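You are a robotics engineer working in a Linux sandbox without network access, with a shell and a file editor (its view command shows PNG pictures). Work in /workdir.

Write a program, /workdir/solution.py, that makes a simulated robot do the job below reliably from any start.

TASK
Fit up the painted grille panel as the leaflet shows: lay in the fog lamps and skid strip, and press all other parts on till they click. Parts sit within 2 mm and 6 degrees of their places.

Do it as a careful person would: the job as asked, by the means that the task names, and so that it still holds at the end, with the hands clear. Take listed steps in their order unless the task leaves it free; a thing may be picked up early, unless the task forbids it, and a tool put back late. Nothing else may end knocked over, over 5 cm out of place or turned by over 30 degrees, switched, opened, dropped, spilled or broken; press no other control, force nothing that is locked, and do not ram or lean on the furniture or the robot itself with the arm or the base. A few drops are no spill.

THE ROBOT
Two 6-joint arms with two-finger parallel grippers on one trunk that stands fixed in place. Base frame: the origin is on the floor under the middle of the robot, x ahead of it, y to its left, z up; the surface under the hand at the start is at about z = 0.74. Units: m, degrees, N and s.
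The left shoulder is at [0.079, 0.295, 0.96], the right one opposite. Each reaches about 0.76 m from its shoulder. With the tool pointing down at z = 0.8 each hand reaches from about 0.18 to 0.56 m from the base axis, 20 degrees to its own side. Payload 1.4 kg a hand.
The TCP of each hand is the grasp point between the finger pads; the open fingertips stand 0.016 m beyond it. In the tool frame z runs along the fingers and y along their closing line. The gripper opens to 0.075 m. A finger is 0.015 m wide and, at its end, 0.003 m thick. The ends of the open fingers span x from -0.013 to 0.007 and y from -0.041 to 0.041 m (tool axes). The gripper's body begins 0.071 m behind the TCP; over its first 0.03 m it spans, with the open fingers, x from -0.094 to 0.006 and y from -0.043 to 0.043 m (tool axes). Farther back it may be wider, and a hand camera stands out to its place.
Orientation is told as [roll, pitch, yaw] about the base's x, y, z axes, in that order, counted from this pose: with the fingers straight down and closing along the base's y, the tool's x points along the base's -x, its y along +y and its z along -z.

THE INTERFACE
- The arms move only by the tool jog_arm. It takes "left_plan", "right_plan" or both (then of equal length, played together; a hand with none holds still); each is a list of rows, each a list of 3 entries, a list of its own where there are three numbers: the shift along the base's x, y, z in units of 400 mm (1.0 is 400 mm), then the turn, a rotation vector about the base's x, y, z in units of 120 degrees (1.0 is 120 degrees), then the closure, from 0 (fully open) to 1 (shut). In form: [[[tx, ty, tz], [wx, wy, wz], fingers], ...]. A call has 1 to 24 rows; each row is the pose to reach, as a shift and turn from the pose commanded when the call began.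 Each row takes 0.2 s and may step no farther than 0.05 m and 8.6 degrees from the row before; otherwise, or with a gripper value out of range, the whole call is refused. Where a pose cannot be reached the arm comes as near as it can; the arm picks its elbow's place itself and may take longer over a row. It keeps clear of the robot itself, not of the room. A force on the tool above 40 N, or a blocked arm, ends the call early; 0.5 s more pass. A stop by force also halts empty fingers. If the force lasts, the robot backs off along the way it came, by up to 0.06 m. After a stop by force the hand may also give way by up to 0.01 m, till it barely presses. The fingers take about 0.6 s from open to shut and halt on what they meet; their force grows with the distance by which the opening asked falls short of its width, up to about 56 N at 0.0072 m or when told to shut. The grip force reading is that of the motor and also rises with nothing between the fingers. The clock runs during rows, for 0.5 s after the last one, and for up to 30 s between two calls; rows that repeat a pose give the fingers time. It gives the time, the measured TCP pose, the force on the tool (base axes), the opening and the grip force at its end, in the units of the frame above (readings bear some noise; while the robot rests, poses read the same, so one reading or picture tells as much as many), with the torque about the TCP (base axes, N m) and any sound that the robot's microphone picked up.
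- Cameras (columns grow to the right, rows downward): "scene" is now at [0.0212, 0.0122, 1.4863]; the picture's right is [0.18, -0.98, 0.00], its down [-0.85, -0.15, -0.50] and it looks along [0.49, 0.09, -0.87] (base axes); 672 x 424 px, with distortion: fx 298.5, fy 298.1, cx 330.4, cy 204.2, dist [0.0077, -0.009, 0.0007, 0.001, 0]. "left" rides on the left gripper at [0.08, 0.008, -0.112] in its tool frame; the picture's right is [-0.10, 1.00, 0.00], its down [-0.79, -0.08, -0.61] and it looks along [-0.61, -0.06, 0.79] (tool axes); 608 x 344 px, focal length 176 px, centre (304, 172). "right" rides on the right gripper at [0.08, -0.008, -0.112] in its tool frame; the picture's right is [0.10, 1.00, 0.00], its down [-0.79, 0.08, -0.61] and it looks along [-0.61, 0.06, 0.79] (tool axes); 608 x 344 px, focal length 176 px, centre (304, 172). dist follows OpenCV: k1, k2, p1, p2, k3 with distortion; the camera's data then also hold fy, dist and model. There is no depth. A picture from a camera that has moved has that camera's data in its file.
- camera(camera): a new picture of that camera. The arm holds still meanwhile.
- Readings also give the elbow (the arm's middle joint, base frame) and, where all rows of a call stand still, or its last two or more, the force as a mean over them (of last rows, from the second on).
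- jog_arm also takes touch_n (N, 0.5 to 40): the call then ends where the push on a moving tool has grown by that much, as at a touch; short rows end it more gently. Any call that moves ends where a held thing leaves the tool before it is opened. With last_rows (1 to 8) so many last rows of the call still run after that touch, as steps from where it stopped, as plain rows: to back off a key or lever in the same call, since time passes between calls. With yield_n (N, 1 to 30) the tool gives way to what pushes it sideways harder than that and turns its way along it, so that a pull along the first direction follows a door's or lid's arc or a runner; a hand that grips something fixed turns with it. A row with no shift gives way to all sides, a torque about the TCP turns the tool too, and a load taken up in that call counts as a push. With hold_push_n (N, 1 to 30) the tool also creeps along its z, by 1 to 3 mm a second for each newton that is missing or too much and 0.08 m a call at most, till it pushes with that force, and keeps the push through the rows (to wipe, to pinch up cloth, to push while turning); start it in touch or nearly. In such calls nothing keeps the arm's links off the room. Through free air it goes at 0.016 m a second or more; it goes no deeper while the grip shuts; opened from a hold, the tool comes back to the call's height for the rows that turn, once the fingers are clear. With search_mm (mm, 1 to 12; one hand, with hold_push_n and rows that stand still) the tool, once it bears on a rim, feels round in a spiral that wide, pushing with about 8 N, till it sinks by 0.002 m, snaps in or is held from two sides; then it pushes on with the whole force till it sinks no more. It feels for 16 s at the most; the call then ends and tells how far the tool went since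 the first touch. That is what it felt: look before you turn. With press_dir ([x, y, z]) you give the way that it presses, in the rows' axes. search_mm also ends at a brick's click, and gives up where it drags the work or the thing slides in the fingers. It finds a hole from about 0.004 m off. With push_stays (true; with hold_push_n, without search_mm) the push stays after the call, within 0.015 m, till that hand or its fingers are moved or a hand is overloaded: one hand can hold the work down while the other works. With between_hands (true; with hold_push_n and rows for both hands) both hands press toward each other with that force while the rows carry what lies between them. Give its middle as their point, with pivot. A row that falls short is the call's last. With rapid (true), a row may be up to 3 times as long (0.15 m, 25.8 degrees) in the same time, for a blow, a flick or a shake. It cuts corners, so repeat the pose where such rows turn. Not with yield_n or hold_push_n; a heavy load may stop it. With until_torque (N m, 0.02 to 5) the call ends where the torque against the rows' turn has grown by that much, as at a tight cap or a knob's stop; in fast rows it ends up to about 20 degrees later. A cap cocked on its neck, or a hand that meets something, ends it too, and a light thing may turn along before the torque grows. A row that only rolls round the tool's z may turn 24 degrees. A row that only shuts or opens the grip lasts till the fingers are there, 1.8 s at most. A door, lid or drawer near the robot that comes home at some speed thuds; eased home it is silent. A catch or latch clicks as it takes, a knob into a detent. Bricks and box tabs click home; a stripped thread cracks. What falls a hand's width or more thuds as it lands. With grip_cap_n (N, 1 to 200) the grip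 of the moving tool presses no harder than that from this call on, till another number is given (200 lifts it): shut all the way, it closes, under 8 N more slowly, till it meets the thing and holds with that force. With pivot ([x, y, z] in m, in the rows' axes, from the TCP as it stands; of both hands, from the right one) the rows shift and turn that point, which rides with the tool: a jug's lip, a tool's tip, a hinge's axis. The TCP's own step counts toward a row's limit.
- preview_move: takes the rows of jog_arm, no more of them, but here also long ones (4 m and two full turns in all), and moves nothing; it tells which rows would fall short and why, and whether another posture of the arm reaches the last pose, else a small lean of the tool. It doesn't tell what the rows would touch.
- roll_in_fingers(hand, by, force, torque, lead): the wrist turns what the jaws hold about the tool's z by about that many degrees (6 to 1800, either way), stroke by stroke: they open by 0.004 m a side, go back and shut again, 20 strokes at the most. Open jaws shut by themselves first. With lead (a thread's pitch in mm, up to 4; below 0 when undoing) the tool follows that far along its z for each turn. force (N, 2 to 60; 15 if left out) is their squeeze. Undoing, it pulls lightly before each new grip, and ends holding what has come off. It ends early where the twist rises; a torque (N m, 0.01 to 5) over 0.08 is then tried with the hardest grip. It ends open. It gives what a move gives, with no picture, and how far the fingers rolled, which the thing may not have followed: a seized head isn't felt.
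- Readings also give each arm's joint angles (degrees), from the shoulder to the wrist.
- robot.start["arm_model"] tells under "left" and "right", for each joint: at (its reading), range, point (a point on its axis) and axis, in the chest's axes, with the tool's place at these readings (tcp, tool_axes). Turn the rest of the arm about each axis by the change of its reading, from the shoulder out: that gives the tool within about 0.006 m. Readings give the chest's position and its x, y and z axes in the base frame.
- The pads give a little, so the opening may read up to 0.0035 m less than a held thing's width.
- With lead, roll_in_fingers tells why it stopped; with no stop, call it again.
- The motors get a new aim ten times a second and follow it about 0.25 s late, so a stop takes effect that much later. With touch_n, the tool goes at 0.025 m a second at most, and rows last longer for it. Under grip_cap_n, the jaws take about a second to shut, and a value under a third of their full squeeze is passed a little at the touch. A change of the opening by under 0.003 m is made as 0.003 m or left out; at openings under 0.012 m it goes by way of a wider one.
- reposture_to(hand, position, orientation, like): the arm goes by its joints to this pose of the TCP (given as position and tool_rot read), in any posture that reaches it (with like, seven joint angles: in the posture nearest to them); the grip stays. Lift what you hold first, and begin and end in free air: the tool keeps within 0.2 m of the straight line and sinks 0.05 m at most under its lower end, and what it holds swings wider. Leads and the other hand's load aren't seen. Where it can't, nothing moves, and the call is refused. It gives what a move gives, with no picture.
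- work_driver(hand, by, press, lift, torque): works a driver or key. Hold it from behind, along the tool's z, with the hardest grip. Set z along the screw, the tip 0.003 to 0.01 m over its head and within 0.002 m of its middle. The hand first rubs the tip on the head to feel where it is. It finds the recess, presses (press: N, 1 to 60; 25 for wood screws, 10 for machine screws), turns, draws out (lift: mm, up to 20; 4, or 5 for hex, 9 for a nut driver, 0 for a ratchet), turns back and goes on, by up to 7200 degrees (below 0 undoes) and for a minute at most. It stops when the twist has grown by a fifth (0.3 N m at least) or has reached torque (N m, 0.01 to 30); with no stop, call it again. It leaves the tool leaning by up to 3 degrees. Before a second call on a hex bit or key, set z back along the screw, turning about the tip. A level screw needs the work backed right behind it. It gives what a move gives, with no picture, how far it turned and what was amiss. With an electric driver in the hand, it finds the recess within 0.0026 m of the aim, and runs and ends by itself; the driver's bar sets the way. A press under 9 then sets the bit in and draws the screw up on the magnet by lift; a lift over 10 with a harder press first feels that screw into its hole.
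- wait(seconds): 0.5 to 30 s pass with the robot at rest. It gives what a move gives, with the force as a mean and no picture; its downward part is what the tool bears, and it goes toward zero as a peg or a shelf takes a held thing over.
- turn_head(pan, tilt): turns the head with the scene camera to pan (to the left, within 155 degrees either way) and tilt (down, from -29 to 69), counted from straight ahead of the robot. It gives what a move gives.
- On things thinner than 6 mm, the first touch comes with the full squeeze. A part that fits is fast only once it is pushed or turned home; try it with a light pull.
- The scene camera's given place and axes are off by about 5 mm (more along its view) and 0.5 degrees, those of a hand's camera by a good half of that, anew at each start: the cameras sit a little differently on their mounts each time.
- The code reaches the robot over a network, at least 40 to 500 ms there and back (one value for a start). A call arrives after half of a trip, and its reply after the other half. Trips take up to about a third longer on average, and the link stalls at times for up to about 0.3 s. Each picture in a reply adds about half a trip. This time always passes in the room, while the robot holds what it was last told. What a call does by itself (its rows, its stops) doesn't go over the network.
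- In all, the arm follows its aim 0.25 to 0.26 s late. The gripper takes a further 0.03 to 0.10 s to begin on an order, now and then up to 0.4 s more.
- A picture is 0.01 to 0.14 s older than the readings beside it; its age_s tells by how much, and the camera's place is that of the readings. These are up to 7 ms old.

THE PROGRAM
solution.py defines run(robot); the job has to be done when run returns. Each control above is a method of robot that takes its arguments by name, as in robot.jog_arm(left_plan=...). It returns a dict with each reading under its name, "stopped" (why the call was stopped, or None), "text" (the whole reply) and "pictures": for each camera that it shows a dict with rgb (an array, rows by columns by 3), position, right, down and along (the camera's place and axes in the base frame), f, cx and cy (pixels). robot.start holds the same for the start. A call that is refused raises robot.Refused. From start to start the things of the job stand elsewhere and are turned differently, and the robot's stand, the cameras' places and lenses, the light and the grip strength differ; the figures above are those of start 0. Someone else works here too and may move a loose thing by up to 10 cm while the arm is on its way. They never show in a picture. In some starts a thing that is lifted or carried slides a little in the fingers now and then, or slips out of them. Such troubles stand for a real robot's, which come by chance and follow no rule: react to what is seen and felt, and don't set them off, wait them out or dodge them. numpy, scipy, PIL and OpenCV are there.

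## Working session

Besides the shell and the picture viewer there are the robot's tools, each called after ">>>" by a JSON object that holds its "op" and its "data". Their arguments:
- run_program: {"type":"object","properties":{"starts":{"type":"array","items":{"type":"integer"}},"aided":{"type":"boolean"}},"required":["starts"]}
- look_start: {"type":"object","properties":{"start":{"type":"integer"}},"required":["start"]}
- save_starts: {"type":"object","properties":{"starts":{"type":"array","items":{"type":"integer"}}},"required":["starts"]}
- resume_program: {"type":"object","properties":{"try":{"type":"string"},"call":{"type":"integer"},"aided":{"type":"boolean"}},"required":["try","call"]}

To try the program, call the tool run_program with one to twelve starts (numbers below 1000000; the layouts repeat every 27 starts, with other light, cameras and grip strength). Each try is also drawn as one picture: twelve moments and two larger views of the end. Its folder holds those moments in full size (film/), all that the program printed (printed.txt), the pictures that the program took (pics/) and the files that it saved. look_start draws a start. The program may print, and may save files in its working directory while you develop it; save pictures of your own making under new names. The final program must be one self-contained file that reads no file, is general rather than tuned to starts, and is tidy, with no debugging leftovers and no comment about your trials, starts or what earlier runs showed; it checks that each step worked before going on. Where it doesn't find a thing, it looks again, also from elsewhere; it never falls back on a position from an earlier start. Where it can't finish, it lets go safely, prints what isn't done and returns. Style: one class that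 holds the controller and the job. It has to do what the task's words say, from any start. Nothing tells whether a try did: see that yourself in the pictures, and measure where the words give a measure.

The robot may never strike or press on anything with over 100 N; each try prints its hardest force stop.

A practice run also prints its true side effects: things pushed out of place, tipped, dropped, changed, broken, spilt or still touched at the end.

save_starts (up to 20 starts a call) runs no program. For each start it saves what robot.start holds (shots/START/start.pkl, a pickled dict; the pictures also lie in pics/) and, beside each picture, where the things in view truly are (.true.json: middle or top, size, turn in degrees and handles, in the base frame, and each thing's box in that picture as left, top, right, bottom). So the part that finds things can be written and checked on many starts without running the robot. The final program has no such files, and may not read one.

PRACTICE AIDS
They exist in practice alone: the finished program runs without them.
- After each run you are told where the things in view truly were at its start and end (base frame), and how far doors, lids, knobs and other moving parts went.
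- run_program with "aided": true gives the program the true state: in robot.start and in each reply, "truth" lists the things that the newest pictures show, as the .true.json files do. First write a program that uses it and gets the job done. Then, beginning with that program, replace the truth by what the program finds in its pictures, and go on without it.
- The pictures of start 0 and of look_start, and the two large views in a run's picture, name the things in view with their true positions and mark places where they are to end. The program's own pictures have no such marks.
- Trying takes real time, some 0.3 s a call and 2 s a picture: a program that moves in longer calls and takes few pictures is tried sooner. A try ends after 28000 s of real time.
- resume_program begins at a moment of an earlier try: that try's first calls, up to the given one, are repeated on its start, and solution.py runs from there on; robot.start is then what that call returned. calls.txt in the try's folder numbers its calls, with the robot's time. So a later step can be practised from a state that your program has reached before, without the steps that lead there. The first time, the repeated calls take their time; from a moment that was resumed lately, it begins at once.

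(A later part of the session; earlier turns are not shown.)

```bash
cd /workdir && ls && wc -l src/*.py && cat dev/build.sh && cat src/f_job.py
```

```text
__pycache__
dev
old
pics
runs
shots
solution.py
src
src_017
src_018
src_019
src_021
src_023
src_027
src_029
src_033
start0
v
  185 src/a_core.py
  144 src/b_shapes.py
  181 src/c_vision.py
  324 src/d_plan.py
  221 src/e_finding.py
  677 src/f_job.py
    7 src/z_run.py
 1739 total
#!/bin/sh
# usage: build.sh [experiment.py]  (no argument: the final program)
cd /workdir; if [ -n "$1" ]; then cat src/[a-y]_*.py dev/hooks.py "$@" > solution.py; else cat src/[a-z]_*.py > solution.py; fi; python3 -m py_compile solution.py && wc -l solution.py


PARKED = {"left": shift(0.12, 0.56, 1.0) @ turn("z", 70 * DEG) @ FINGERS_DOWN,
          "right": shift(0.12, -0.56, 1.0) @ turn("z", -70 * DEG) @ FINGERS_DOWN}
HEAD_TURNS = [(0, 60), (-12, 55), (12, 64)]
EMPTY_GAP = 2 * MM
TIP_GIVE = 0.5 * MM
GRIP_SIGMA = [0.6, 0.3, 0.55, 0.5, 0.7, 0.7]
DIP_SPREAD = np.array([0.5, 1.6, 0]) * MM  # the jaws centre a part, so it is mostly off across their closing line
STIR_FORCES = np.array([(sideways * np.cos(angle), sideways * np.sin(angle), -3)
                        for angle, sideways in enumerate([0, *np.linspace(0.7, 1.7, 19), 0.8, 0])])


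class GrilleFitter:
    """The controller and the job. A step that fails raises RuntimeError and is tried again from a fresh look."""

    def __init__(self, robot):
        self.robot = robot
        self.arms = [SimpleNamespace(name=name, belief=new_belief(STATE_SIGMA), joints=np.zeros(6), play=0.0, moves=0,
                                     opening=WIDEST, held=None, parked=False) for name in SHOULDER]
        self.ground, self.table = np.zeros(MAP_SIZE, np.float32), np.zeros(MAP_SIZE, bool)
        self.unseen, self.room = np.ones(MAP_SIZE), make_room([], self.ground, self.table, [])
        self.panel, self.head_error, self.doubted, self.attempt = None, None, None, ("head", shift())
        self.sightings, self.loose, self.fitted, self.blocks, self.failures, self.clicks = [], [], [], [], [], 0
        self.note(robot.start)
        for arm in self.arms:
            arm.belief.mean[GIVE], arm.command = GIVE_MEAN, arm.reading
            arm.mount = inverse(arm.reading) @ read_picture(robot.start["pictures"][arm.name]).pose

    # Moving

    def call(self, control, **arguments):
        """Uses one of the robot's controls, and counts the parts that are heard to click home or come off."""
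        try:
            reply = getattr(self.robot, control)(**arguments)
        except self.robot.Refused as refusal:
            raise RuntimeError(f"{control} was refused ({refusal})") from None
        self.clicks += len(re.findall(r"\bsnap\b", reply["text"])) - len(re.findall(r"\bpop\b", reply["text"]))
        return reply

    def note(self, reply):
        for arm in self.arms:
            reading = shift(*reply[arm.name + "_position"])
            reading[:3, :3] = Rotation.from_euler("xyz", reply[arm.name + "_tool_rot"], degrees=True).as_matrix()
            self.follow(arm, reading @ FINGERS_DOWN)
            arm.gap, arm.force = reply[arm.name + "_gripper_width"], np.array(reply[arm.name + "_wrist_force"])

    def follow(self, arm, reading):
        joints = backward(inverse(SHOULDER[arm.name]) @ reading)
        step = joints - arm.joints
        arm.reading, arm.joints, arm.play = reading, joints, np.clip(arm.play - step[0] / GIVE_MEAN[0], -1, 1)
        keep = np.exp(-norm(step) / 0.6 - min(10 * norm(step), 0.03))
        stretched = 1 + max(50 - joints[2] / DEG, 0) / 8
        loosen(arm.belief, LOCAL, LOCAL_SIGMA * stretched * np.sqrt(1 - keep**2), keep)

    def tool(self, arm, states=None):
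        return true_tool(arm, arm.belief.mean if states is None else states, arm.joints)

    def command(self, arm, poses):
        rows = [[(step[:3] / 0.4).tolist(), (step[3:] / DEG / 120).tolist(), float(max(1 - arm.opening / WIDEST, 0))]
                for step in difference(np.array(poses), arm.command)]
        reply = self.call("jog_arm", **{arm.name + "_plan": rows})
        self.note(reply)
        arm.parked, arm.command = False, poses[-1]
        return reply

    def jog(self, arm, goals, speed):
        """Commands a list of poses; raises if the arm is stopped on the way."""
        poses = [arm.command]
        for goal in goals:
            step = to_vector(inverse(poses[-1]) @ goal)
            count = int(max(5 * norm(step[:3]) / speed, norm(step[3:]) / (8 * DEG))) + 1
            poses += list(poses[-1] @ to_pose(np.outer(np.arange(1, count + 1) / count, step)))
        for first in range(1, len(poses), 24):
            reply = self.command(arm, poses[first:first + 24])
            if "robot's body" in reply["text"]:
                self.command(arm, [shift(0.025, 0, 0.02) @ arm.command] * 3)
            if reply["stopped"] or "out of reach" in reply["text"]:
                arm.command, arm.moves = arm.reading, 0
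                raise RuntimeError(f"the {arm.name} arm was held up ({reply['stopped'] or 'out of reach'})")

    def steer(self, arm, waypoints, speed):
        """Goes through joint readings, leading each joint by its friction. Returns how far off the tool ends."""
        lead = np.clip(backward(inverse(SHOULDER[arm.name]) @ arm.command) - arm.joints, -FRICTION, FRICTION)
        waypoints, commands = limited(waypoints), []
        for last, joints in zip([arm.joints, *waypoints], waypoints):
            sliding = FRICTION * np.sign(joints - last)
            lead = sliding + (lead - sliding) * np.exp(-np.abs(joints - last) / (0.15 * DEG))
            commands.append(SHOULDER[arm.name] @ forward(joints + lead))
        commands = np.array(commands + commands[-1:] * 2)
        self.jog(arm, shift(x=np.maximum(4 * MM - platform_gap(apply(commands, whole_hand(arm.gap))), 0)) @ commands, speed)
        return difference(arm.reading, SHOULDER[arm.name] @ forward(waypoints[-1]))

    def go(self, arm, *tools, speed=0.06):
        """Takes the tool along straight lines through poses in the room. Returns how far off it ends."""
        route = [self.tool(arm)]
        for tool in tools:
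            step = to_vector(inverse(route[-1]) @ tool)
            count = int(6 * norm(step[:3]) / speed) + 1
            route += list(route[-1] @ to_pose(np.outer(np.arange(1, count + 1) / count, step)))
        return self.steer(arm, joints_for(arm, np.array(route[1:])), 0.2)[:3]

    def settle(self, arm, tool, tolerance):
        """Goes to a pose more exactly than friction allows in one move."""
        lead, error = np.zeros(3), difference(self.tool(arm), tool)[:3]
        for _ in range(6):
            if norm(error) < tolerance:
                break
            error = self.go(arm, shift(*lead) @ tool) + lead
            lead -= 0.6 * np.clip(error, -4 * MM, 4 * MM)

    def set_jaws(self, arm, opening):
        arm.opening = opening
        self.jog(arm, [arm.command] * 5, 0.2)

    def rise(self, arm, height):
        self.go(arm, shift(z=height) @ self.tool(arm))

    def touch_down(self, arm, tool):
        """Lowers the tool a little past a pose, and farther if need be, until something bears it."""
        for beyond in (6 * MM, 11 * MM, 17 * MM, 24 * MM):
            if self.go(arm, backed_off(tool, -beyond), speed=0.025)[2] > 3.2 * MM:
                return
        raise RuntimeError(f"the {arm.name} hand met nothing on its way down")

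    def press(self, arm):
        """Bears straight down, harder each time, until there is a click. Then eases off the same way."""
        rest, clicks = arm.joints, self.clicks
        give = yielding(rest)[2]
        most = 0.21 / norm((forward(rest - give) - forward(rest))[:3, 3])
        for force in np.unique(np.minimum([12, 19, 24, 28, 31], most)):
            aim = arm.joints - force * give
            self.jog(arm, [SHOULDER[arm.name] @ forward(aim)] * 3, 0.08)
            if self.clicks > clicks or norm(arm.force) > 30:
                break
        self.jog(arm, SHOULDER[arm.name] @ forward(np.linspace(aim, rest, 5)), 0.12)

    def travel(self, arm, tool):
        for other in self.arms:
            if other is not arm:
                self.park(other)
        self.attempt = arm.name, tool
        self.cross(arm, joints_for(arm, tool))

    def park(self, arm):
        if not arm.parked:
            self.cross(arm, backward(inverse(SHOULDER[arm.name]) @ PARKED[arm.name]))
            arm.parked = True

    def cross(self, arm, goal):
        """Up, across and down to a posture, drawing the arm in or out if something tall stands in the way."""
        count = int(np.abs((goal - arm.joints) * [1.5, 1, 1, 1, 1, 1]).max() / (6 * DEG)) + 2
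        direct = true_tool(arm, arm.belief.mean, np.linspace(arm.joints, goal, count))
        points = whole_hand(arm.gap)
        if arm.held:
            points = np.vstack([points, apply(self.in_hand(arm), arm.held.kind.shape.points[::5])])
        inward = unit((SHOULDER[arm.name] - direct)[:, :2, 3]) * np.minimum(3 * np.sin(np.linspace(0, np.pi, count)), 1)[:, None]
        routes = []
        for pull in (0, -0.04, 0.04, -0.08, 0.08, -0.14, 0.14, 0.2) if count > 3 else (0,):
            route = shift(*(pull * inward).T) @ direct
            level = (route[:, 2, 3] - clearance(self.room.coarse, apply(route, points))).max() + 0.02
            route[:, 2, 3] = np.maximum(route[:, 2, 3], min(level, 0.87))
            joints = limited(joints_for(arm, route))
            swept = apply(true_tool(arm, arm.belief.mean, joints), points)
            cramped, blocked = np.maximum(0.015 - platform_gap(swept), 0), clearance(self.room.coarse, swept) < 0
            routes.append((abs(pull) + np.sum(20 * cramped + blocked), joints))
        joints = min(routes, key=lambda entry: entry[0])[1]
        descent = joints[-1] + np.outer([0, 0, 0.1, 0.5, 1], goal - joints[-1])
        error = self.steer(arm, np.vstack([joints[:1], joints, descent]), 0.12 if arm.held else 0.22)
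        # The robot doesn't tell which pose it was last commanded; moves through free air show it.
        arm.moves += 1
        arm.command = nudged(arm.command, arm.command[:3, 3], error / min(arm.moves, 6))

    # Seeing

    def take_picture(self, camera):
        return read_picture(self.call("camera", camera=camera)["pictures"][camera])

    def hand_bodies(self, arm):
        return [(FINGERS[side], shift(y=side * arm.gap / 2)) for side in FINGERS] + [(PALM, shift())]

    def fixed_bodies(self):
        return [(PANEL, self.panel)] + bodies_of(self.fitted)

    def camera(self, arm, states):
        return self.tool(arm, states) @ arm.mount @ to_pose(states[..., MOUNT])

    def in_view(self, arm, leaving_out):
        """The bodies that may hide something from a hand's camera, in its frame."""
        if arm.held:
            arm.held.pose = self.part_pose(arm)
        parts = without(self.fitted + self.loose + [arm.held], [None, *leaving_out])
        return moved(inverse(self.camera(arm, arm.belief.mean)), moved(self.tool(arm), self.hand_bodies(arm)) + bodies_of(parts))

    def look(self, arm, doubted=None):
        """Takes a picture with a hand's camera and learns from the panel in it where the hand truly is."""
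        picture = self.take_picture(arm.name)
        self.follow(arm, picture.pose @ inverse(arm.mount))
        marks = [part for part in without(self.fitted, [doubted]) if WOOD not in part.kind.shape.colours]
        least_share = 0.5
        for doubt, least_length in ((0, 30), (0.25, 90)):
            belief = deepcopy(arm.belief)
            for block in (OFFSETS, BASE):
                loosen(belief, block, doubt * STATE_SIGMA[block], 1)
            fit = trace(picture, belief, lambda states: inverse(self.camera(arm, states)),
                        [(PANEL, self.panel)] + bodies_of(marks), self.in_view(arm, marks))
            picture.placed = (fit.share > least_share and fit.length > least_length
                              and fit.surprise < min(3 + fit.length / 60, 14 * fit.share - 4))
            if picture.placed:
                arm.belief = fit
                break
            least_share = np.clip(fit.share + 0.25, 0.6, 0.75)
        picture.pose = self.camera(arm, arm.belief.mean)
        return picture

    def attend(self, arm, pose, about, sigma):
        """Starts a new estimate of the pose of a part: in the room or, if it is held, in the tool's frame."""
        arm.focus = pose, about
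        loosen(arm.belief, PART, np.multiply(sigma, [MM, MM, MM, DEG, DEG, DEG]))

    def in_hand(self, arm, states=None):
        return nudged(*arm.focus, (arm.belief.mean if states is None else states)[..., PART])

    def part_pose(self, arm, states=None):
        return self.tool(arm, states) @ self.in_hand(arm, states) if arm.held else self.in_hand(arm, states)

    def sight(self, arm, part):
        """Learns from a new picture where the attended part is against the hand. Returns whether it may be there."""
        picture = self.look(arm, part)
        others = self.in_view(arm, [part]) + [(PANEL, inverse(picture.pose) @ self.panel)]
        fit = trace(picture, arm.belief, lambda states: inverse(self.camera(arm, states)) @ self.part_pose(arm, states),
                    [(part.kind.shape, shift())], others)
        if fit.share > 0.4 and fit.surprise < 8 * fit.share:
            arm.belief = fit
        part.pose = self.part_pose(arm)
        return fit.share > 0.35 or fit.length <= 10 * fit.share

    def calibrate(self, arm):
        """Finds the hand's camera against its fingers, then the arm's errors from views of the panel."""
        side = np.sign(SHOULDER[arm.name][1, 3])
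        centre = apply(self.panel, [-0.1 * side, -0.03, 0])
        centre[0] = min(centre[0], 0.45)
        bearing = heading(centre - SHOULDER[arm.name][:3, 3])
        self.travel(arm, shift(0.4, 0.42 * side, 0.86) @ turn("y", 10 * DEG) @ FINGERS_DOWN)
        for opening in (WIDEST, 0.025):
            self.set_jaws(arm, opening)
            fit = trace(self.take_picture(arm.name), arm.belief,
                        lambda states: inverse(arm.mount @ to_pose(states[..., MOUNT])), self.hand_bodies(arm), [])
            if fit.share > 0.5:
                arm.belief = fit
        placed = 0
        for yaw, pitch, height in ((0, -10, 0.11), (70, -10, 0.08), (30, -32, 0.08), (-40, -5, 0.08), (0, 0, 0.13)):
            self.travel(arm, shift(*centre) @ shift(z=height) @ turn("z", bearing + side * yaw * DEG)
                        @ turn("y", pitch * DEG) @ FINGERS_DOWN)
            placed += self.look(arm).placed
            if placed == 4:
                break
        if placed < 2:
            raise RuntimeError(f"the {arm.name} hand's camera doesn't find the panel")

    def take_stock(self, leaving_out=None):
        """Decides which sighting is which part, and maps all that may be in the way."""
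        self.loose = identify(self.sightings, [kind for kind in LEAFLET for _ in self.open_seats(kind)])
        parts = self.loose + [matches[0] for matches in others_than(self.sightings, self.loose) if matches[0].worth > 0.3]
< truncated lines 296-415 >
...e} is out of reach")
        return plan

    def astride(self, plan):
        """The pose in which the open fingers stand round a part. If they slant, the lower one gets more room."""
        grasp = plan.part.pose @ plan.approach
        return grasp @ shift(y=-4 * MM * grasp[2, 1])

    def hover(self, plan, height):
        """The pose over a part from which the fingers come down round it."""
        grasp = self.astride(plan)
        return backed_off(grasp, height - clearance(self.room.coarse, apply(grasp, fingertips(plan.width + 6 * MM))))

    def sidestep(self, plan):
        """Where a wall leaves a finger no room to come down, lowers the hand farther out and brings it up to the wall."""
        arm, grasp, top = plan.arm, self.astride(plan), apply(plan.part.pose, plan.part.kind.shape.corners)[:, 2].max()
        low = backed_off(grasp, top + 5 * MM - lowest(grasp, fingertips(arm.gap)))
        steps = np.array([0, 2, -2, 4, -4, 6, -6, 8, -8, 10, -10]) * MM
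        step = steps[np.argmax(clearance(self.room.fine, apply(low @ shift(y=steps), finger_points(arm.gap + 6 * MM))) > 0)]
        if step:
            self.go(arm, self.hover(plan, 0.004) @ shift(y=step), *low @ shift(y=[step, -0.4 * step]), speed=0.02)

    def feel_table(self, arm, floor):
        """Touches the table to learn the hand's height. Returns whether it got down to it."""
        self.touch_down(arm, floor)
        tips = whole_hand(arm.gap)
        tip = tips[apply(self.tool(arm), tips)[:, 2].argmin()]
        fit = adjust(arm.belief, lambda states: apply(self.tool(arm, states), tip)[:, 2:] + TIP_GIVE - TABLE_Z, 0.4 * MM)
        roomy = clearance(self.room.fine, apply(floor, finger_points(arm.gap + 8 * MM) * [1.3, 1, 1])) > 0
        reached = fit.surprise < 3.5 or roomy and lowest(self.tool(arm), tips) < TABLE_Z + 7 * MM
        if reached:
            arm.belief = fit
        return reached

    def straddle(self, plan):
        """Lowers the open fingers round a part and, where the hand has room for it, feels the table with them."""
        arm, part, drift = plan.arm, plan.part, np.zeros(2)
        for _ in range(3):
            if not self.sight(arm, part) and self.doubted != len(self.fitted):
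                self.doubted = len(self.fitted)  # once is enough: chrome may show no outline from here
                raise RuntimeError(f"the {part.kind.name} isn't where it was seen")
            grasp = self.astride(plan)
            floor = shift(*-drift) @ backed_off(grasp, TABLE_Z - lowest(grasp, whole_hand(arm.gap)))
            self.settle(arm, shift(*-drift) @ self.hover(plan, 0.004), (arm.gap - plan.width) / 5)
            self.sidestep(plan)
            if clearance(self.room.coarse, apply(floor, HAND_POINTS)) < 0.9 * HEADROOM:
                self.settle(arm, backed_off(grasp, max(floor[2, 3] - grasp[2, 3], 0)), 1.3 * MM)
            elif self.feel_table(arm, floor):
                loosen(arm.belief, PART, [2.5 * MM, 2.5 * MM, 0, 0, 0, 0], 1)
                self.sight(arm, part)
            short = difference(self.tool(arm), grasp)[2]
            if short < 3 * MM:
                return
            drift += 0.5 * difference(self.tool(arm), backed_off(grasp, short))[:2]
            self.go(arm, self.hover(plan, 0.01))
        raise RuntimeError(f"the fingers don't get round the {part.kind.name}")

    def pick(self, plan):
        arm, part, kind = plan.arm, plan.part, plan.part.kind
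        low = shift(z=-0.01) @ part.pose @ plan.approach
        spares = [spare for spare in (9 * MM, 12 * MM, 16 * MM)
                  if clearance(self.room.fine, apply(low, finger_points(plan.width + spare + 4 * MM))) > 0]
        self.set_jaws(arm, plan.width + max(spares, default=6 * MM))
        self.take_stock()
        self.travel(arm, self.hover(plan, 0.011))
        yaw_doubt = 8 if part.tilt else 0.3 / kind.length if kind.length else 0
        self.attend(arm, part.pose, middle(part), [3.5, 3.5, 0, 0, 0, yaw_doubt])
        self.straddle(plan)
        grasp = part.pose @ plan.approach
        deeper = min(lowest(grasp, fingertips(plan.width)) - TABLE_Z, 4 * MM) if plan.seat is None else 0
        self.settle(arm, grasp @ shift(z=deeper), 1.3 * MM)
        self.set_jaws(arm, 0)
        if arm.gap < EMPTY_GAP or abs(arm.gap + MM - plan.width) > (1.8 * MM if plan.seat is not None else 0.025):
            raise RuntimeError(f"the fingers missed the {kind.name}")
        slip = to_vector(shift(*-PAD) @ inverse(self.tool(arm)) @ grasp @ shift(*PAD))
        upright = self.tool(arm)[2, :3]
        squaring = np.append([0, 0, 0], 0.6 * upright[1] * np.cross([0, 1, 0], upright))  # slanting jaws tip what they grip
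        arm.held, self.sightings = part, others_than(self.sightings, [part])
        self.take_stock()
        self.attend(arm, nudged(inverse(plan.grip), PAD, slip * [1, 0, 1, 0, 1, 0] + squaring * (plan.seat is None)), PAD, GRIP_SIGMA)
        if plan.seat is not None:
            self.sight(arm, part)
        arm.taken_from = self.part_pose(arm)
        self.rise(arm, 0.015)

    def check_grip(self, arm):
        """Makes sure that the part is still held, and looks where the hand is. Returns whether the panel was seen."""
        if arm.gap < EMPTY_GAP:
            raise RuntimeError(f"the {arm.held.kind.name} slipped out of the fingers")
        return self.look(arm).placed

    def holding_at(self, arm, pose, height=0.0):
        return shift(z=height) @ pose @ inverse(self.in_hand(arm))

    def let_go(self, arm):
        arm.held = None
        self.set_jaws(arm, arm.gap + 0.009)
        self.rise(arm, 0.035)

    def put_down(self, arm, pose):
        part = arm.held
        self.travel(arm, self.holding_at(arm, pose, 0.02))
        self.check_grip(arm)
        self.touch_down(arm, self.holding_at(arm, pose))
        self.rise(arm, 0.5 * MM)
        part.pose = shift(*difference(self.part_pose(arm), pose)[:2]) @ pose
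        self.let_go(arm)
        self.sightings.append([part])
        self.take_stock()

    def dip(self, arm, pose):
        """Sets the held part down at a pose, stirs it round under a light push and bears down. Returns how far off it is."""
        kind = arm.held.kind
        heights = kind.stub + np.array([4, 3, -2]) * MM
        lift = max(heights[0] - difference(self.part_pose(arm), pose)[2], 0)
        self.go(arm, shift(z=lift) @ self.tool(arm), *self.holding_at(arm, pose, heights), speed=0.035)
        rim = joints_for(arm, self.holding_at(arm, pose, heights[-1]))
        give = yielding(rim, self.in_hand(arm)[:3, 3])
        push = max((16 if kind in SLATS else 11) * MM / (give[2] ** 2 @ STIFFNESS), 4)
        self.steer(arm, rim + np.vstack([STIR_FORCES, np.linspace(STIR_FORCES[-1], [0, 0, -push], 3)]) @ give, 0.2)
        self.check_grip(arm)
        return difference(self.part_pose(arm), pose)

    def slide_in(self, arm, pose):
        """Slides the held strip to and fro, low end first. Returns whether the ends of its recess stop it."""
        places = [to_vector(inverse(pose) @ self.part_pose(arm))]
        for along in np.copysign(1, places[0][4]) * np.array([0.02, -0.024, 0.02]):
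            self.go(arm, *[self.holding_at(arm, pose @ shift(x), -6 * MM) for x in (0, along)])
            self.check_grip(arm)
            places.append(to_vector(inverse(pose) @ self.part_pose(arm)))
            if len(places) > 2 and abs(places[-1][0] - places[-2][0]) < 3.5 * MM:
                return True
        return False

    def sink_in(self, arm, pose, lenience):
        """Pushes a held part that has begun to go in on down. Returns whether it is then in its seat."""
        kind, first = arm.held.kind, difference(self.part_pose(arm), pose)
        if first[2] > 0.9 * kind.stub or kind is SKID_STRIP and not self.slide_in(arm, pose):
            return False
        self.go(arm, shift(z=-difference(self.part_pose(arm), pose)[2] - 2 * MM) @ self.tool(arm), speed=0.035)
        self.check_grip(arm)
        errors = np.array([first, difference(self.part_pose(arm), pose)])
        deep = errors[:, 2].min() < 0.35 * kind.stub * lenience
        centred = np.abs(errors[:, :2] @ unit(self.tool(arm)[:2, 1])) < 2.2 * MM * lenience
        return norm(errors[1, :2]) < 6.5 * MM and centred[1] and (kind is SKID_STRIP or deep and centred[0])

    def insert(self, plan):
        """Dips the held part at its seat, and at points round it, until it sinks in."""
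        arm, kind, clicks = plan.arm, plan.part.kind, self.clicks
        self.travel(arm, self.holding_at(arm, plan.end, kind.stub + 0.016))
        self.check_grip(arm)
        self.go(arm, self.holding_at(arm, plan.end, kind.stub + 0.005))
        if not self.check_grip(arm):
            raise RuntimeError(f"the seat of the {kind.name} isn't in sight")
        drift = 0.3 * difference(self.part_pose(arm), plan.end) * [1, 1, 0, 0, 0, 1]
        closing, unloaded = turn("z", heading(self.tool(arm)[:, 1])), arm.belief
        for dip in range(14):
            arm.belief = deepcopy(unloaded)
            aim = shift(*apply(closing, DIP_SPREAD * dip**0.5 * turn("z", 2.4 * dip)[:3, 1])) @ plan.end
            error = self.dip(arm, nudged(aim, aim[:3, 3], -drift))
            drift += 0.2 * error * [1, 1, 0, 0, 0, 1] / max(norm(error[:2]) / (4 * MM), 1)
            if self.sink_in(arm, plan.end, 1 + 0.05 * dip) or self.clicks > clicks:
                return
        raise RuntimeError(f"the {kind.name} doesn't go in")

    def click_due(self):
        return self.clicks < sum(part.kind.clicks for part in self.fitted)

    def push_home(self, part):
        if not self.click_due():
            return
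        opening = 0.047 if part.kind is LAMP_RING else 0.0
        self.take_stock()
        arm, tool = plan_press(self.arms, self.room, part, opening)
        self.set_jaws(arm, opening)
        self.travel(arm, shift(z=0.014) @ tool)
        self.look(arm)
        self.settle(arm, shift(z=0.009) @ tool, 2 * MM)
        self.touch_down(arm, tool)
        self.press(arm)
        self.rise(arm, 0.02)

    def is_home(self, plan):
        """Whether the last part has clicked or, if it is the strip, is seen to lie in its recess."""
        if plan.part.kind is not SKID_STRIP:
            return not self.click_due()
        self.attend(plan.arm, plan.seat, middle(plan.part), [2, 2.5, 1.5, 0, 0, 0.6])
        self.sight(plan.arm, plan.part)
        error, plan.part.pose = to_vector(inverse(plan.seat) @ plan.part.pose), plan.seat
        return abs(error[1]) + abs(error[5]) * SKID_STRIP.length / 2 < 2 * MM

    def take_back(self, plan):
        """Grips the last part again in its seat, just as it was held when it went in."""
        arm = plan.arm
        self.set_jaws(arm, plan.width + 0.011)
        self.travel(arm, shift(z=0.025) @ plan.left_at)
        self.look(arm)
        for height in (0.015, 0):
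            self.settle(arm, shift(z=height) @ plan.left_at, 1.3 * MM)
        self.set_jaws(arm, 0)
        arm.held = self.fitted.pop()
        self.attend(arm, inverse(plan.grip), PAD, GRIP_SIGMA)
        self.take_stock()

    # The job

    def open_seats(self, kind):
        taken = [part.pose for part in of_kind(self.fitted, kind)]
        return [seat for seat in self.panel @ kind.seats if not any(np.allclose(seat, pose) for pose in taken)]

    def far_parts(self):
        """The parts that will be hard to get at once the panel is fitted up. Some may be hidden behind it."""
        for side in (-1, 1):
            spots = apply(self.panel, [(side * x, y, TABLE_Z - PANEL_Z) for x in np.linspace(0, 0.24, 9) for y in (0.13, 0.15)])
            self.view_spots(spots, np.ones(len(spots)), self.arms)
        seated = [(kind.shape, seat) for kind in LEAFLET for seat in self.open_seats(kind)]
        room = make_room(self.fixed_bodies() + seated, self.ground, self.table, [])
        return [part for part in self.loose if trouble_to_grip(self.arms, room, part, part.pose[None]) > 110]

    def fetch(self, part):
        plan = self.get_at(part.kind, part)
        self.pick(plan)
        self.put_down(plan.arm, plan.end)

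    def lay_in(self, kind):
        """Takes one part of a kind to a seat, putting it down for a better grip on the way if need be."""
        for _ in range(4):
            plan = self.get_at(kind)
            self.pick(plan)
            if plan.seat is not None:
                self.insert(plan)
                plan.part.pose, plan.left_at, plan.arm.held = plan.seat, self.tool(plan.arm), None
                self.fitted.append(plan.part)
                return plan
            self.put_down(plan.arm, plan.end)
        raise RuntimeError(f"the {kind.name} can't be gripped as its seat needs")

    def free_hands(self):
        for arm in self.arms:
            if arm.held and arm.gap > EMPTY_GAP:
                self.rise(arm, 0.03)
                self.put_down(arm, arm.taken_from)
            elif not arm.parked:
                self.let_go(arm)
        self.take_stock()

    def report(self, trouble):
        """Tells of a mishap, and keeps the pose that led to it so that the next plan avoids it."""
        print(f"Trouble: {trouble}.")
        self.failures.append(self.attempt)

    def persist(self, step, *arguments):
        """Does a step, trying again in another way after each mishap."""
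        for attempt in range(6):
            try:
                if attempt:
                    self.free_hands()
                return step(*arguments)
            except (RuntimeError, ValueError) as trouble:
                self.report(trouble)
        raise RuntimeError("too many mishaps")

    def fit(self, kind):
        """Lays a part in and presses it home. One that isn't home then is taken out and laid in anew."""
        for _ in range(3):
            plan = self.persist(self.lay_in, kind)
            self.persist(self.free_hands)
            self.persist(self.push_home, plan.part)
            if self.persist(self.is_home, plan):
                return
            self.report(f"the {kind.name} isn't home")
            self.persist(self.take_back, plan)
            self.persist(self.free_hands)
        raise RuntimeError(f"the {kind.name} doesn't go home")

    def run(self):
        try:
            self.persist(self.survey)
            for arm in self.arms:
                self.persist(self.calibrate, arm)
            for part in self.persist(self.far_parts):
                try:
                    self.persist(self.fetch, part)
                except RuntimeError:
                    self.persist(self.free_hands)
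            for kind in LEAFLET:
                for _ in kind.seats:
                    self.fit(kind)
        except RuntimeError:
            self.persist(self.free_hands)
            names = [kind.name for kind in LEAFLET for _ in kind.seats]
            print("Not done:", ", ".join(names[len(self.fitted) - self.click_due():]))
        for arm in self.arms:
            self.persist(self.park, arm)
```

```bash
cd /workdir && sed -n 255,385p src/f_job.py; cat src/z_run.py
```

```text
            placed += self.look(arm).placed
            if placed == 4:
                break
        if placed < 2:
            raise RuntimeError(f"the {arm.name} hand's camera doesn't find the panel")

    def take_stock(self, leaving_out=None):
        """Decides which sighting is which part, and maps all that may be in the way."""
        self.loose = identify(self.sightings, [kind for kind in LEAFLET for _ in self.open_seats(kind)])
        parts = self.loose + [matches[0] for matches in others_than(self.sightings, self.loose) if matches[0].worth > 0.3]
        bodies = self.fixed_bodies() + self.blocks + bodies_of(without(parts, [leaving_out]))
        self.room = make_room(bodies, self.ground, self.table, self.failures)

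    def notice(self, picture, hiding=()):
        """Brings the sightings up to date with a picture."""
        view = lay_out(picture, [*self.fixed_bodies(), (PLATFORM, shift()), *hiding])
        view.bulky = set_aside_bulky(view)
        view.present &= ~grown(self.ground > 0, 6 * MM)
        found = find_things(view, [kind for kind in LEAFLET if self.open_seats(kind)])
        self.sightings = merge_sightings(self.sightings, found, view)
        self.unseen *= np.where(view.scanned, np.where(grown(view.present, 0.015), 0.4, 0.04), 1)
        self.take_stock()
        return view

    def survey(self):
        """Looks over the table from the head, with both arms out of the way."""
        for arm in self.arms:
            self.park(arm)
        pan, tilt = HEAD_TURNS[len(self.failures) % len(HEAD_TURNS)]
        self.call("turn_head", pan=pan, tilt=tilt)
        picture = self.take_picture("scene")
        if self.panel is None:
            self.panel, self.head_error = find_panel(picture)
        picture.pose, self.unseen[:], self.ground[:] = picture.pose @ self.head_error, 1, 0
        view = self.notice(picture)
        self.blocks = find_block(view) or self.blocks
        self.ground, self.table = np.float32((TABLE_Z + 0.25) * view.bulky), ~grown(~view.table, 0.02)
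        self.take_stock()

    def view_spots(self, spots, weights, arms, doubted=()):
        """Takes a hand's camera over some spots. Doubted parts count only if they are seen anew."""
        self.sightings = others_than(self.sightings, doubted)
        self.take_stock()
        arm, tool = plan_view(arms, self.room, spots, weights)
        self.travel(arm, tool)
        return self.notice(self.look(arm), moved(self.tool(arm), self.hand_bodies(arm)))

    def missing(self, kind):
        """Whether a kind is still to be found. A slat's length is only sure once all slats are told apart."""
        return any(self.open_seats(other) and not of_kind(self.loose, other) for other in (SLATS if kind in SLATS else [kind]))

    def look_for(self, kind):
        """Looks with the hands' cameras wherever the table has been seen least, until a part of a kind turns up."""
        spots = MAP_POINTS[::8, ::8]
        for _ in range(3 if of_kind(self.loose, kind) else 10):
            likely = (grown(self.table, 0.07) & (self.room.coarse < TABLE_Z + MM))[::8, ::8] & (reach_to(spots) < LONGEST_REACH) & (spots[..., 0] > 0.16)
            self.view_spots(spots[likely], self.unseen[::8, ::8][likely], self.arms)
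            if not self.missing(kind):
                return

    # Handling

    def choose(self, parts, stopover=None):
        """Plans the next carry for whichever of some like parts and whichever of their seats go together best."""
        options = []
        for part in parts:
            self.take_stock(part)
            options += [(plan_carry(self.arms, self.room, part, seat, stopover=False), seat) for seat in self.open_seats(part.kind)]
        plan, seat = min(options, key=lambda option: (option[0].cost, option[0].reach))
        self.take_stock(plan.part)
        # Half-hidden slats may be mistaken for one another, so one of them is first laid out in the open.
        unsure = [kind for kind in SLATS if self.open_seats(kind) and not any(part.whole for part in of_kind(self.loose, kind))]
        return plan_carry(self.arms, self.room, plan.part, seat, plan.part.kind in unsure[1:] or stopover)

    def single_out(self, kind, fetched=None):
        """Finds a part of a kind, makes sure of it from close by, and returns the plan for it.

        fetched: an earlier sighting of the very part that is wanted, if it is only to be brought nearer.
        """
        surveyed = False
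        for _ in range(7):
            if (self.missing(kind) or fetched and len(of_kind(self.loose, kind)) < len(kind.seats)) and not surveyed:
                self.survey()
                surveyed = True
            if self.missing(kind):
                self.look_for(kind)
            parts = of_kind(self.loose, kind)
            if not parts:
                break
            plan = self.choose([nearest(parts, fetched)] if fetched else parts)
            extent = np.array([max(kind.length, kind.width), kind.width, 0]) / 2 + 0.02
            spots = apply(shift(*middle(plan.part)[:2], TABLE_Z + 0.01) @ turn("z", heading(plan.part.pose[:, 0])),
                          [extent * (x, y, 0) for x in (-1, -0.5, 0, 0.5, 1) for y in (-1, 0, 1)])
            view = self.view_spots(spots, np.ones(len(spots)), [plan.arm] if plan.cost < 200 else self.arms, [plan.part])
            seen = [part for part in of_kind(self.loose, kind)
                    if part.eye is view.eye and (part.whole or norm(middle(part) - middle(plan.part)) < 8 * MM)]
            if seen:
                return self.choose([nearest(seen, plan.part)], bool(fetched) or None)
            self.failures.append(self.attempt)
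        raise RuntimeError(f"no {kind.name} is in sight")

    def awkward(self, plan):
        """Whether a grip is too far off, slants badly, or has no room. Small round caps spring out of a scant grip."""
        grasp, limit = plan.part.pose @ plan.approach, 120 if plan.part.kind in (SENSOR, TOWING_COVER) else 400
        return (plan.cost > limit or abs(grasp[2, 1]) > 0.37
                or clearance(self.room.fine, apply(grasp, finger_points(plan.width + 2 * MM))) < 0)

    def shove(self, part, arm, route):
        self.set_jaws(arm, 0)
        self.take_stock()
        self.travel(arm, shift(z=0.03) @ route[0])
        self.look(arm)
        for height in (0.02, 0):
            self.settle(arm, shift(z=height) @ route[0], 1.5 * MM)
        self.go(arm, *route[1:], speed=0.03)
        part.pose = route[2] @ inverse(route[1]) @ part.pose
        clear = route[0] @ inverse(route[1]) @ route[2]
        self.go(arm, shift(z=3 * MM) @ clear, shift(z=0.03) @ clear)

    def get_at(self, kind, fetched=None):
        """Returns the plan for a part, after sliding the part clear if it is awkward to grip where it lies."""
        plan = self.single_out(kind, fetched)
        for _ in range(4):
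            shove = kind.length < 0.1 and self.awkward(plan) and plan_shove(self.arms, self.room, plan.part)
            if not shove:
                break
            self.shove(plan.part, *shove)
            plan = self.single_out(kind, fetched and plan.part)
        if np.isinf(plan.cost):
            raise RuntimeError(f"the {kind.name} is out of reach")
        return plan


def run(robot):
    try:
        GrilleFitter(robot).run()
    except RuntimeError:
        print("Not done: the hands couldn't be taken clear.")
```

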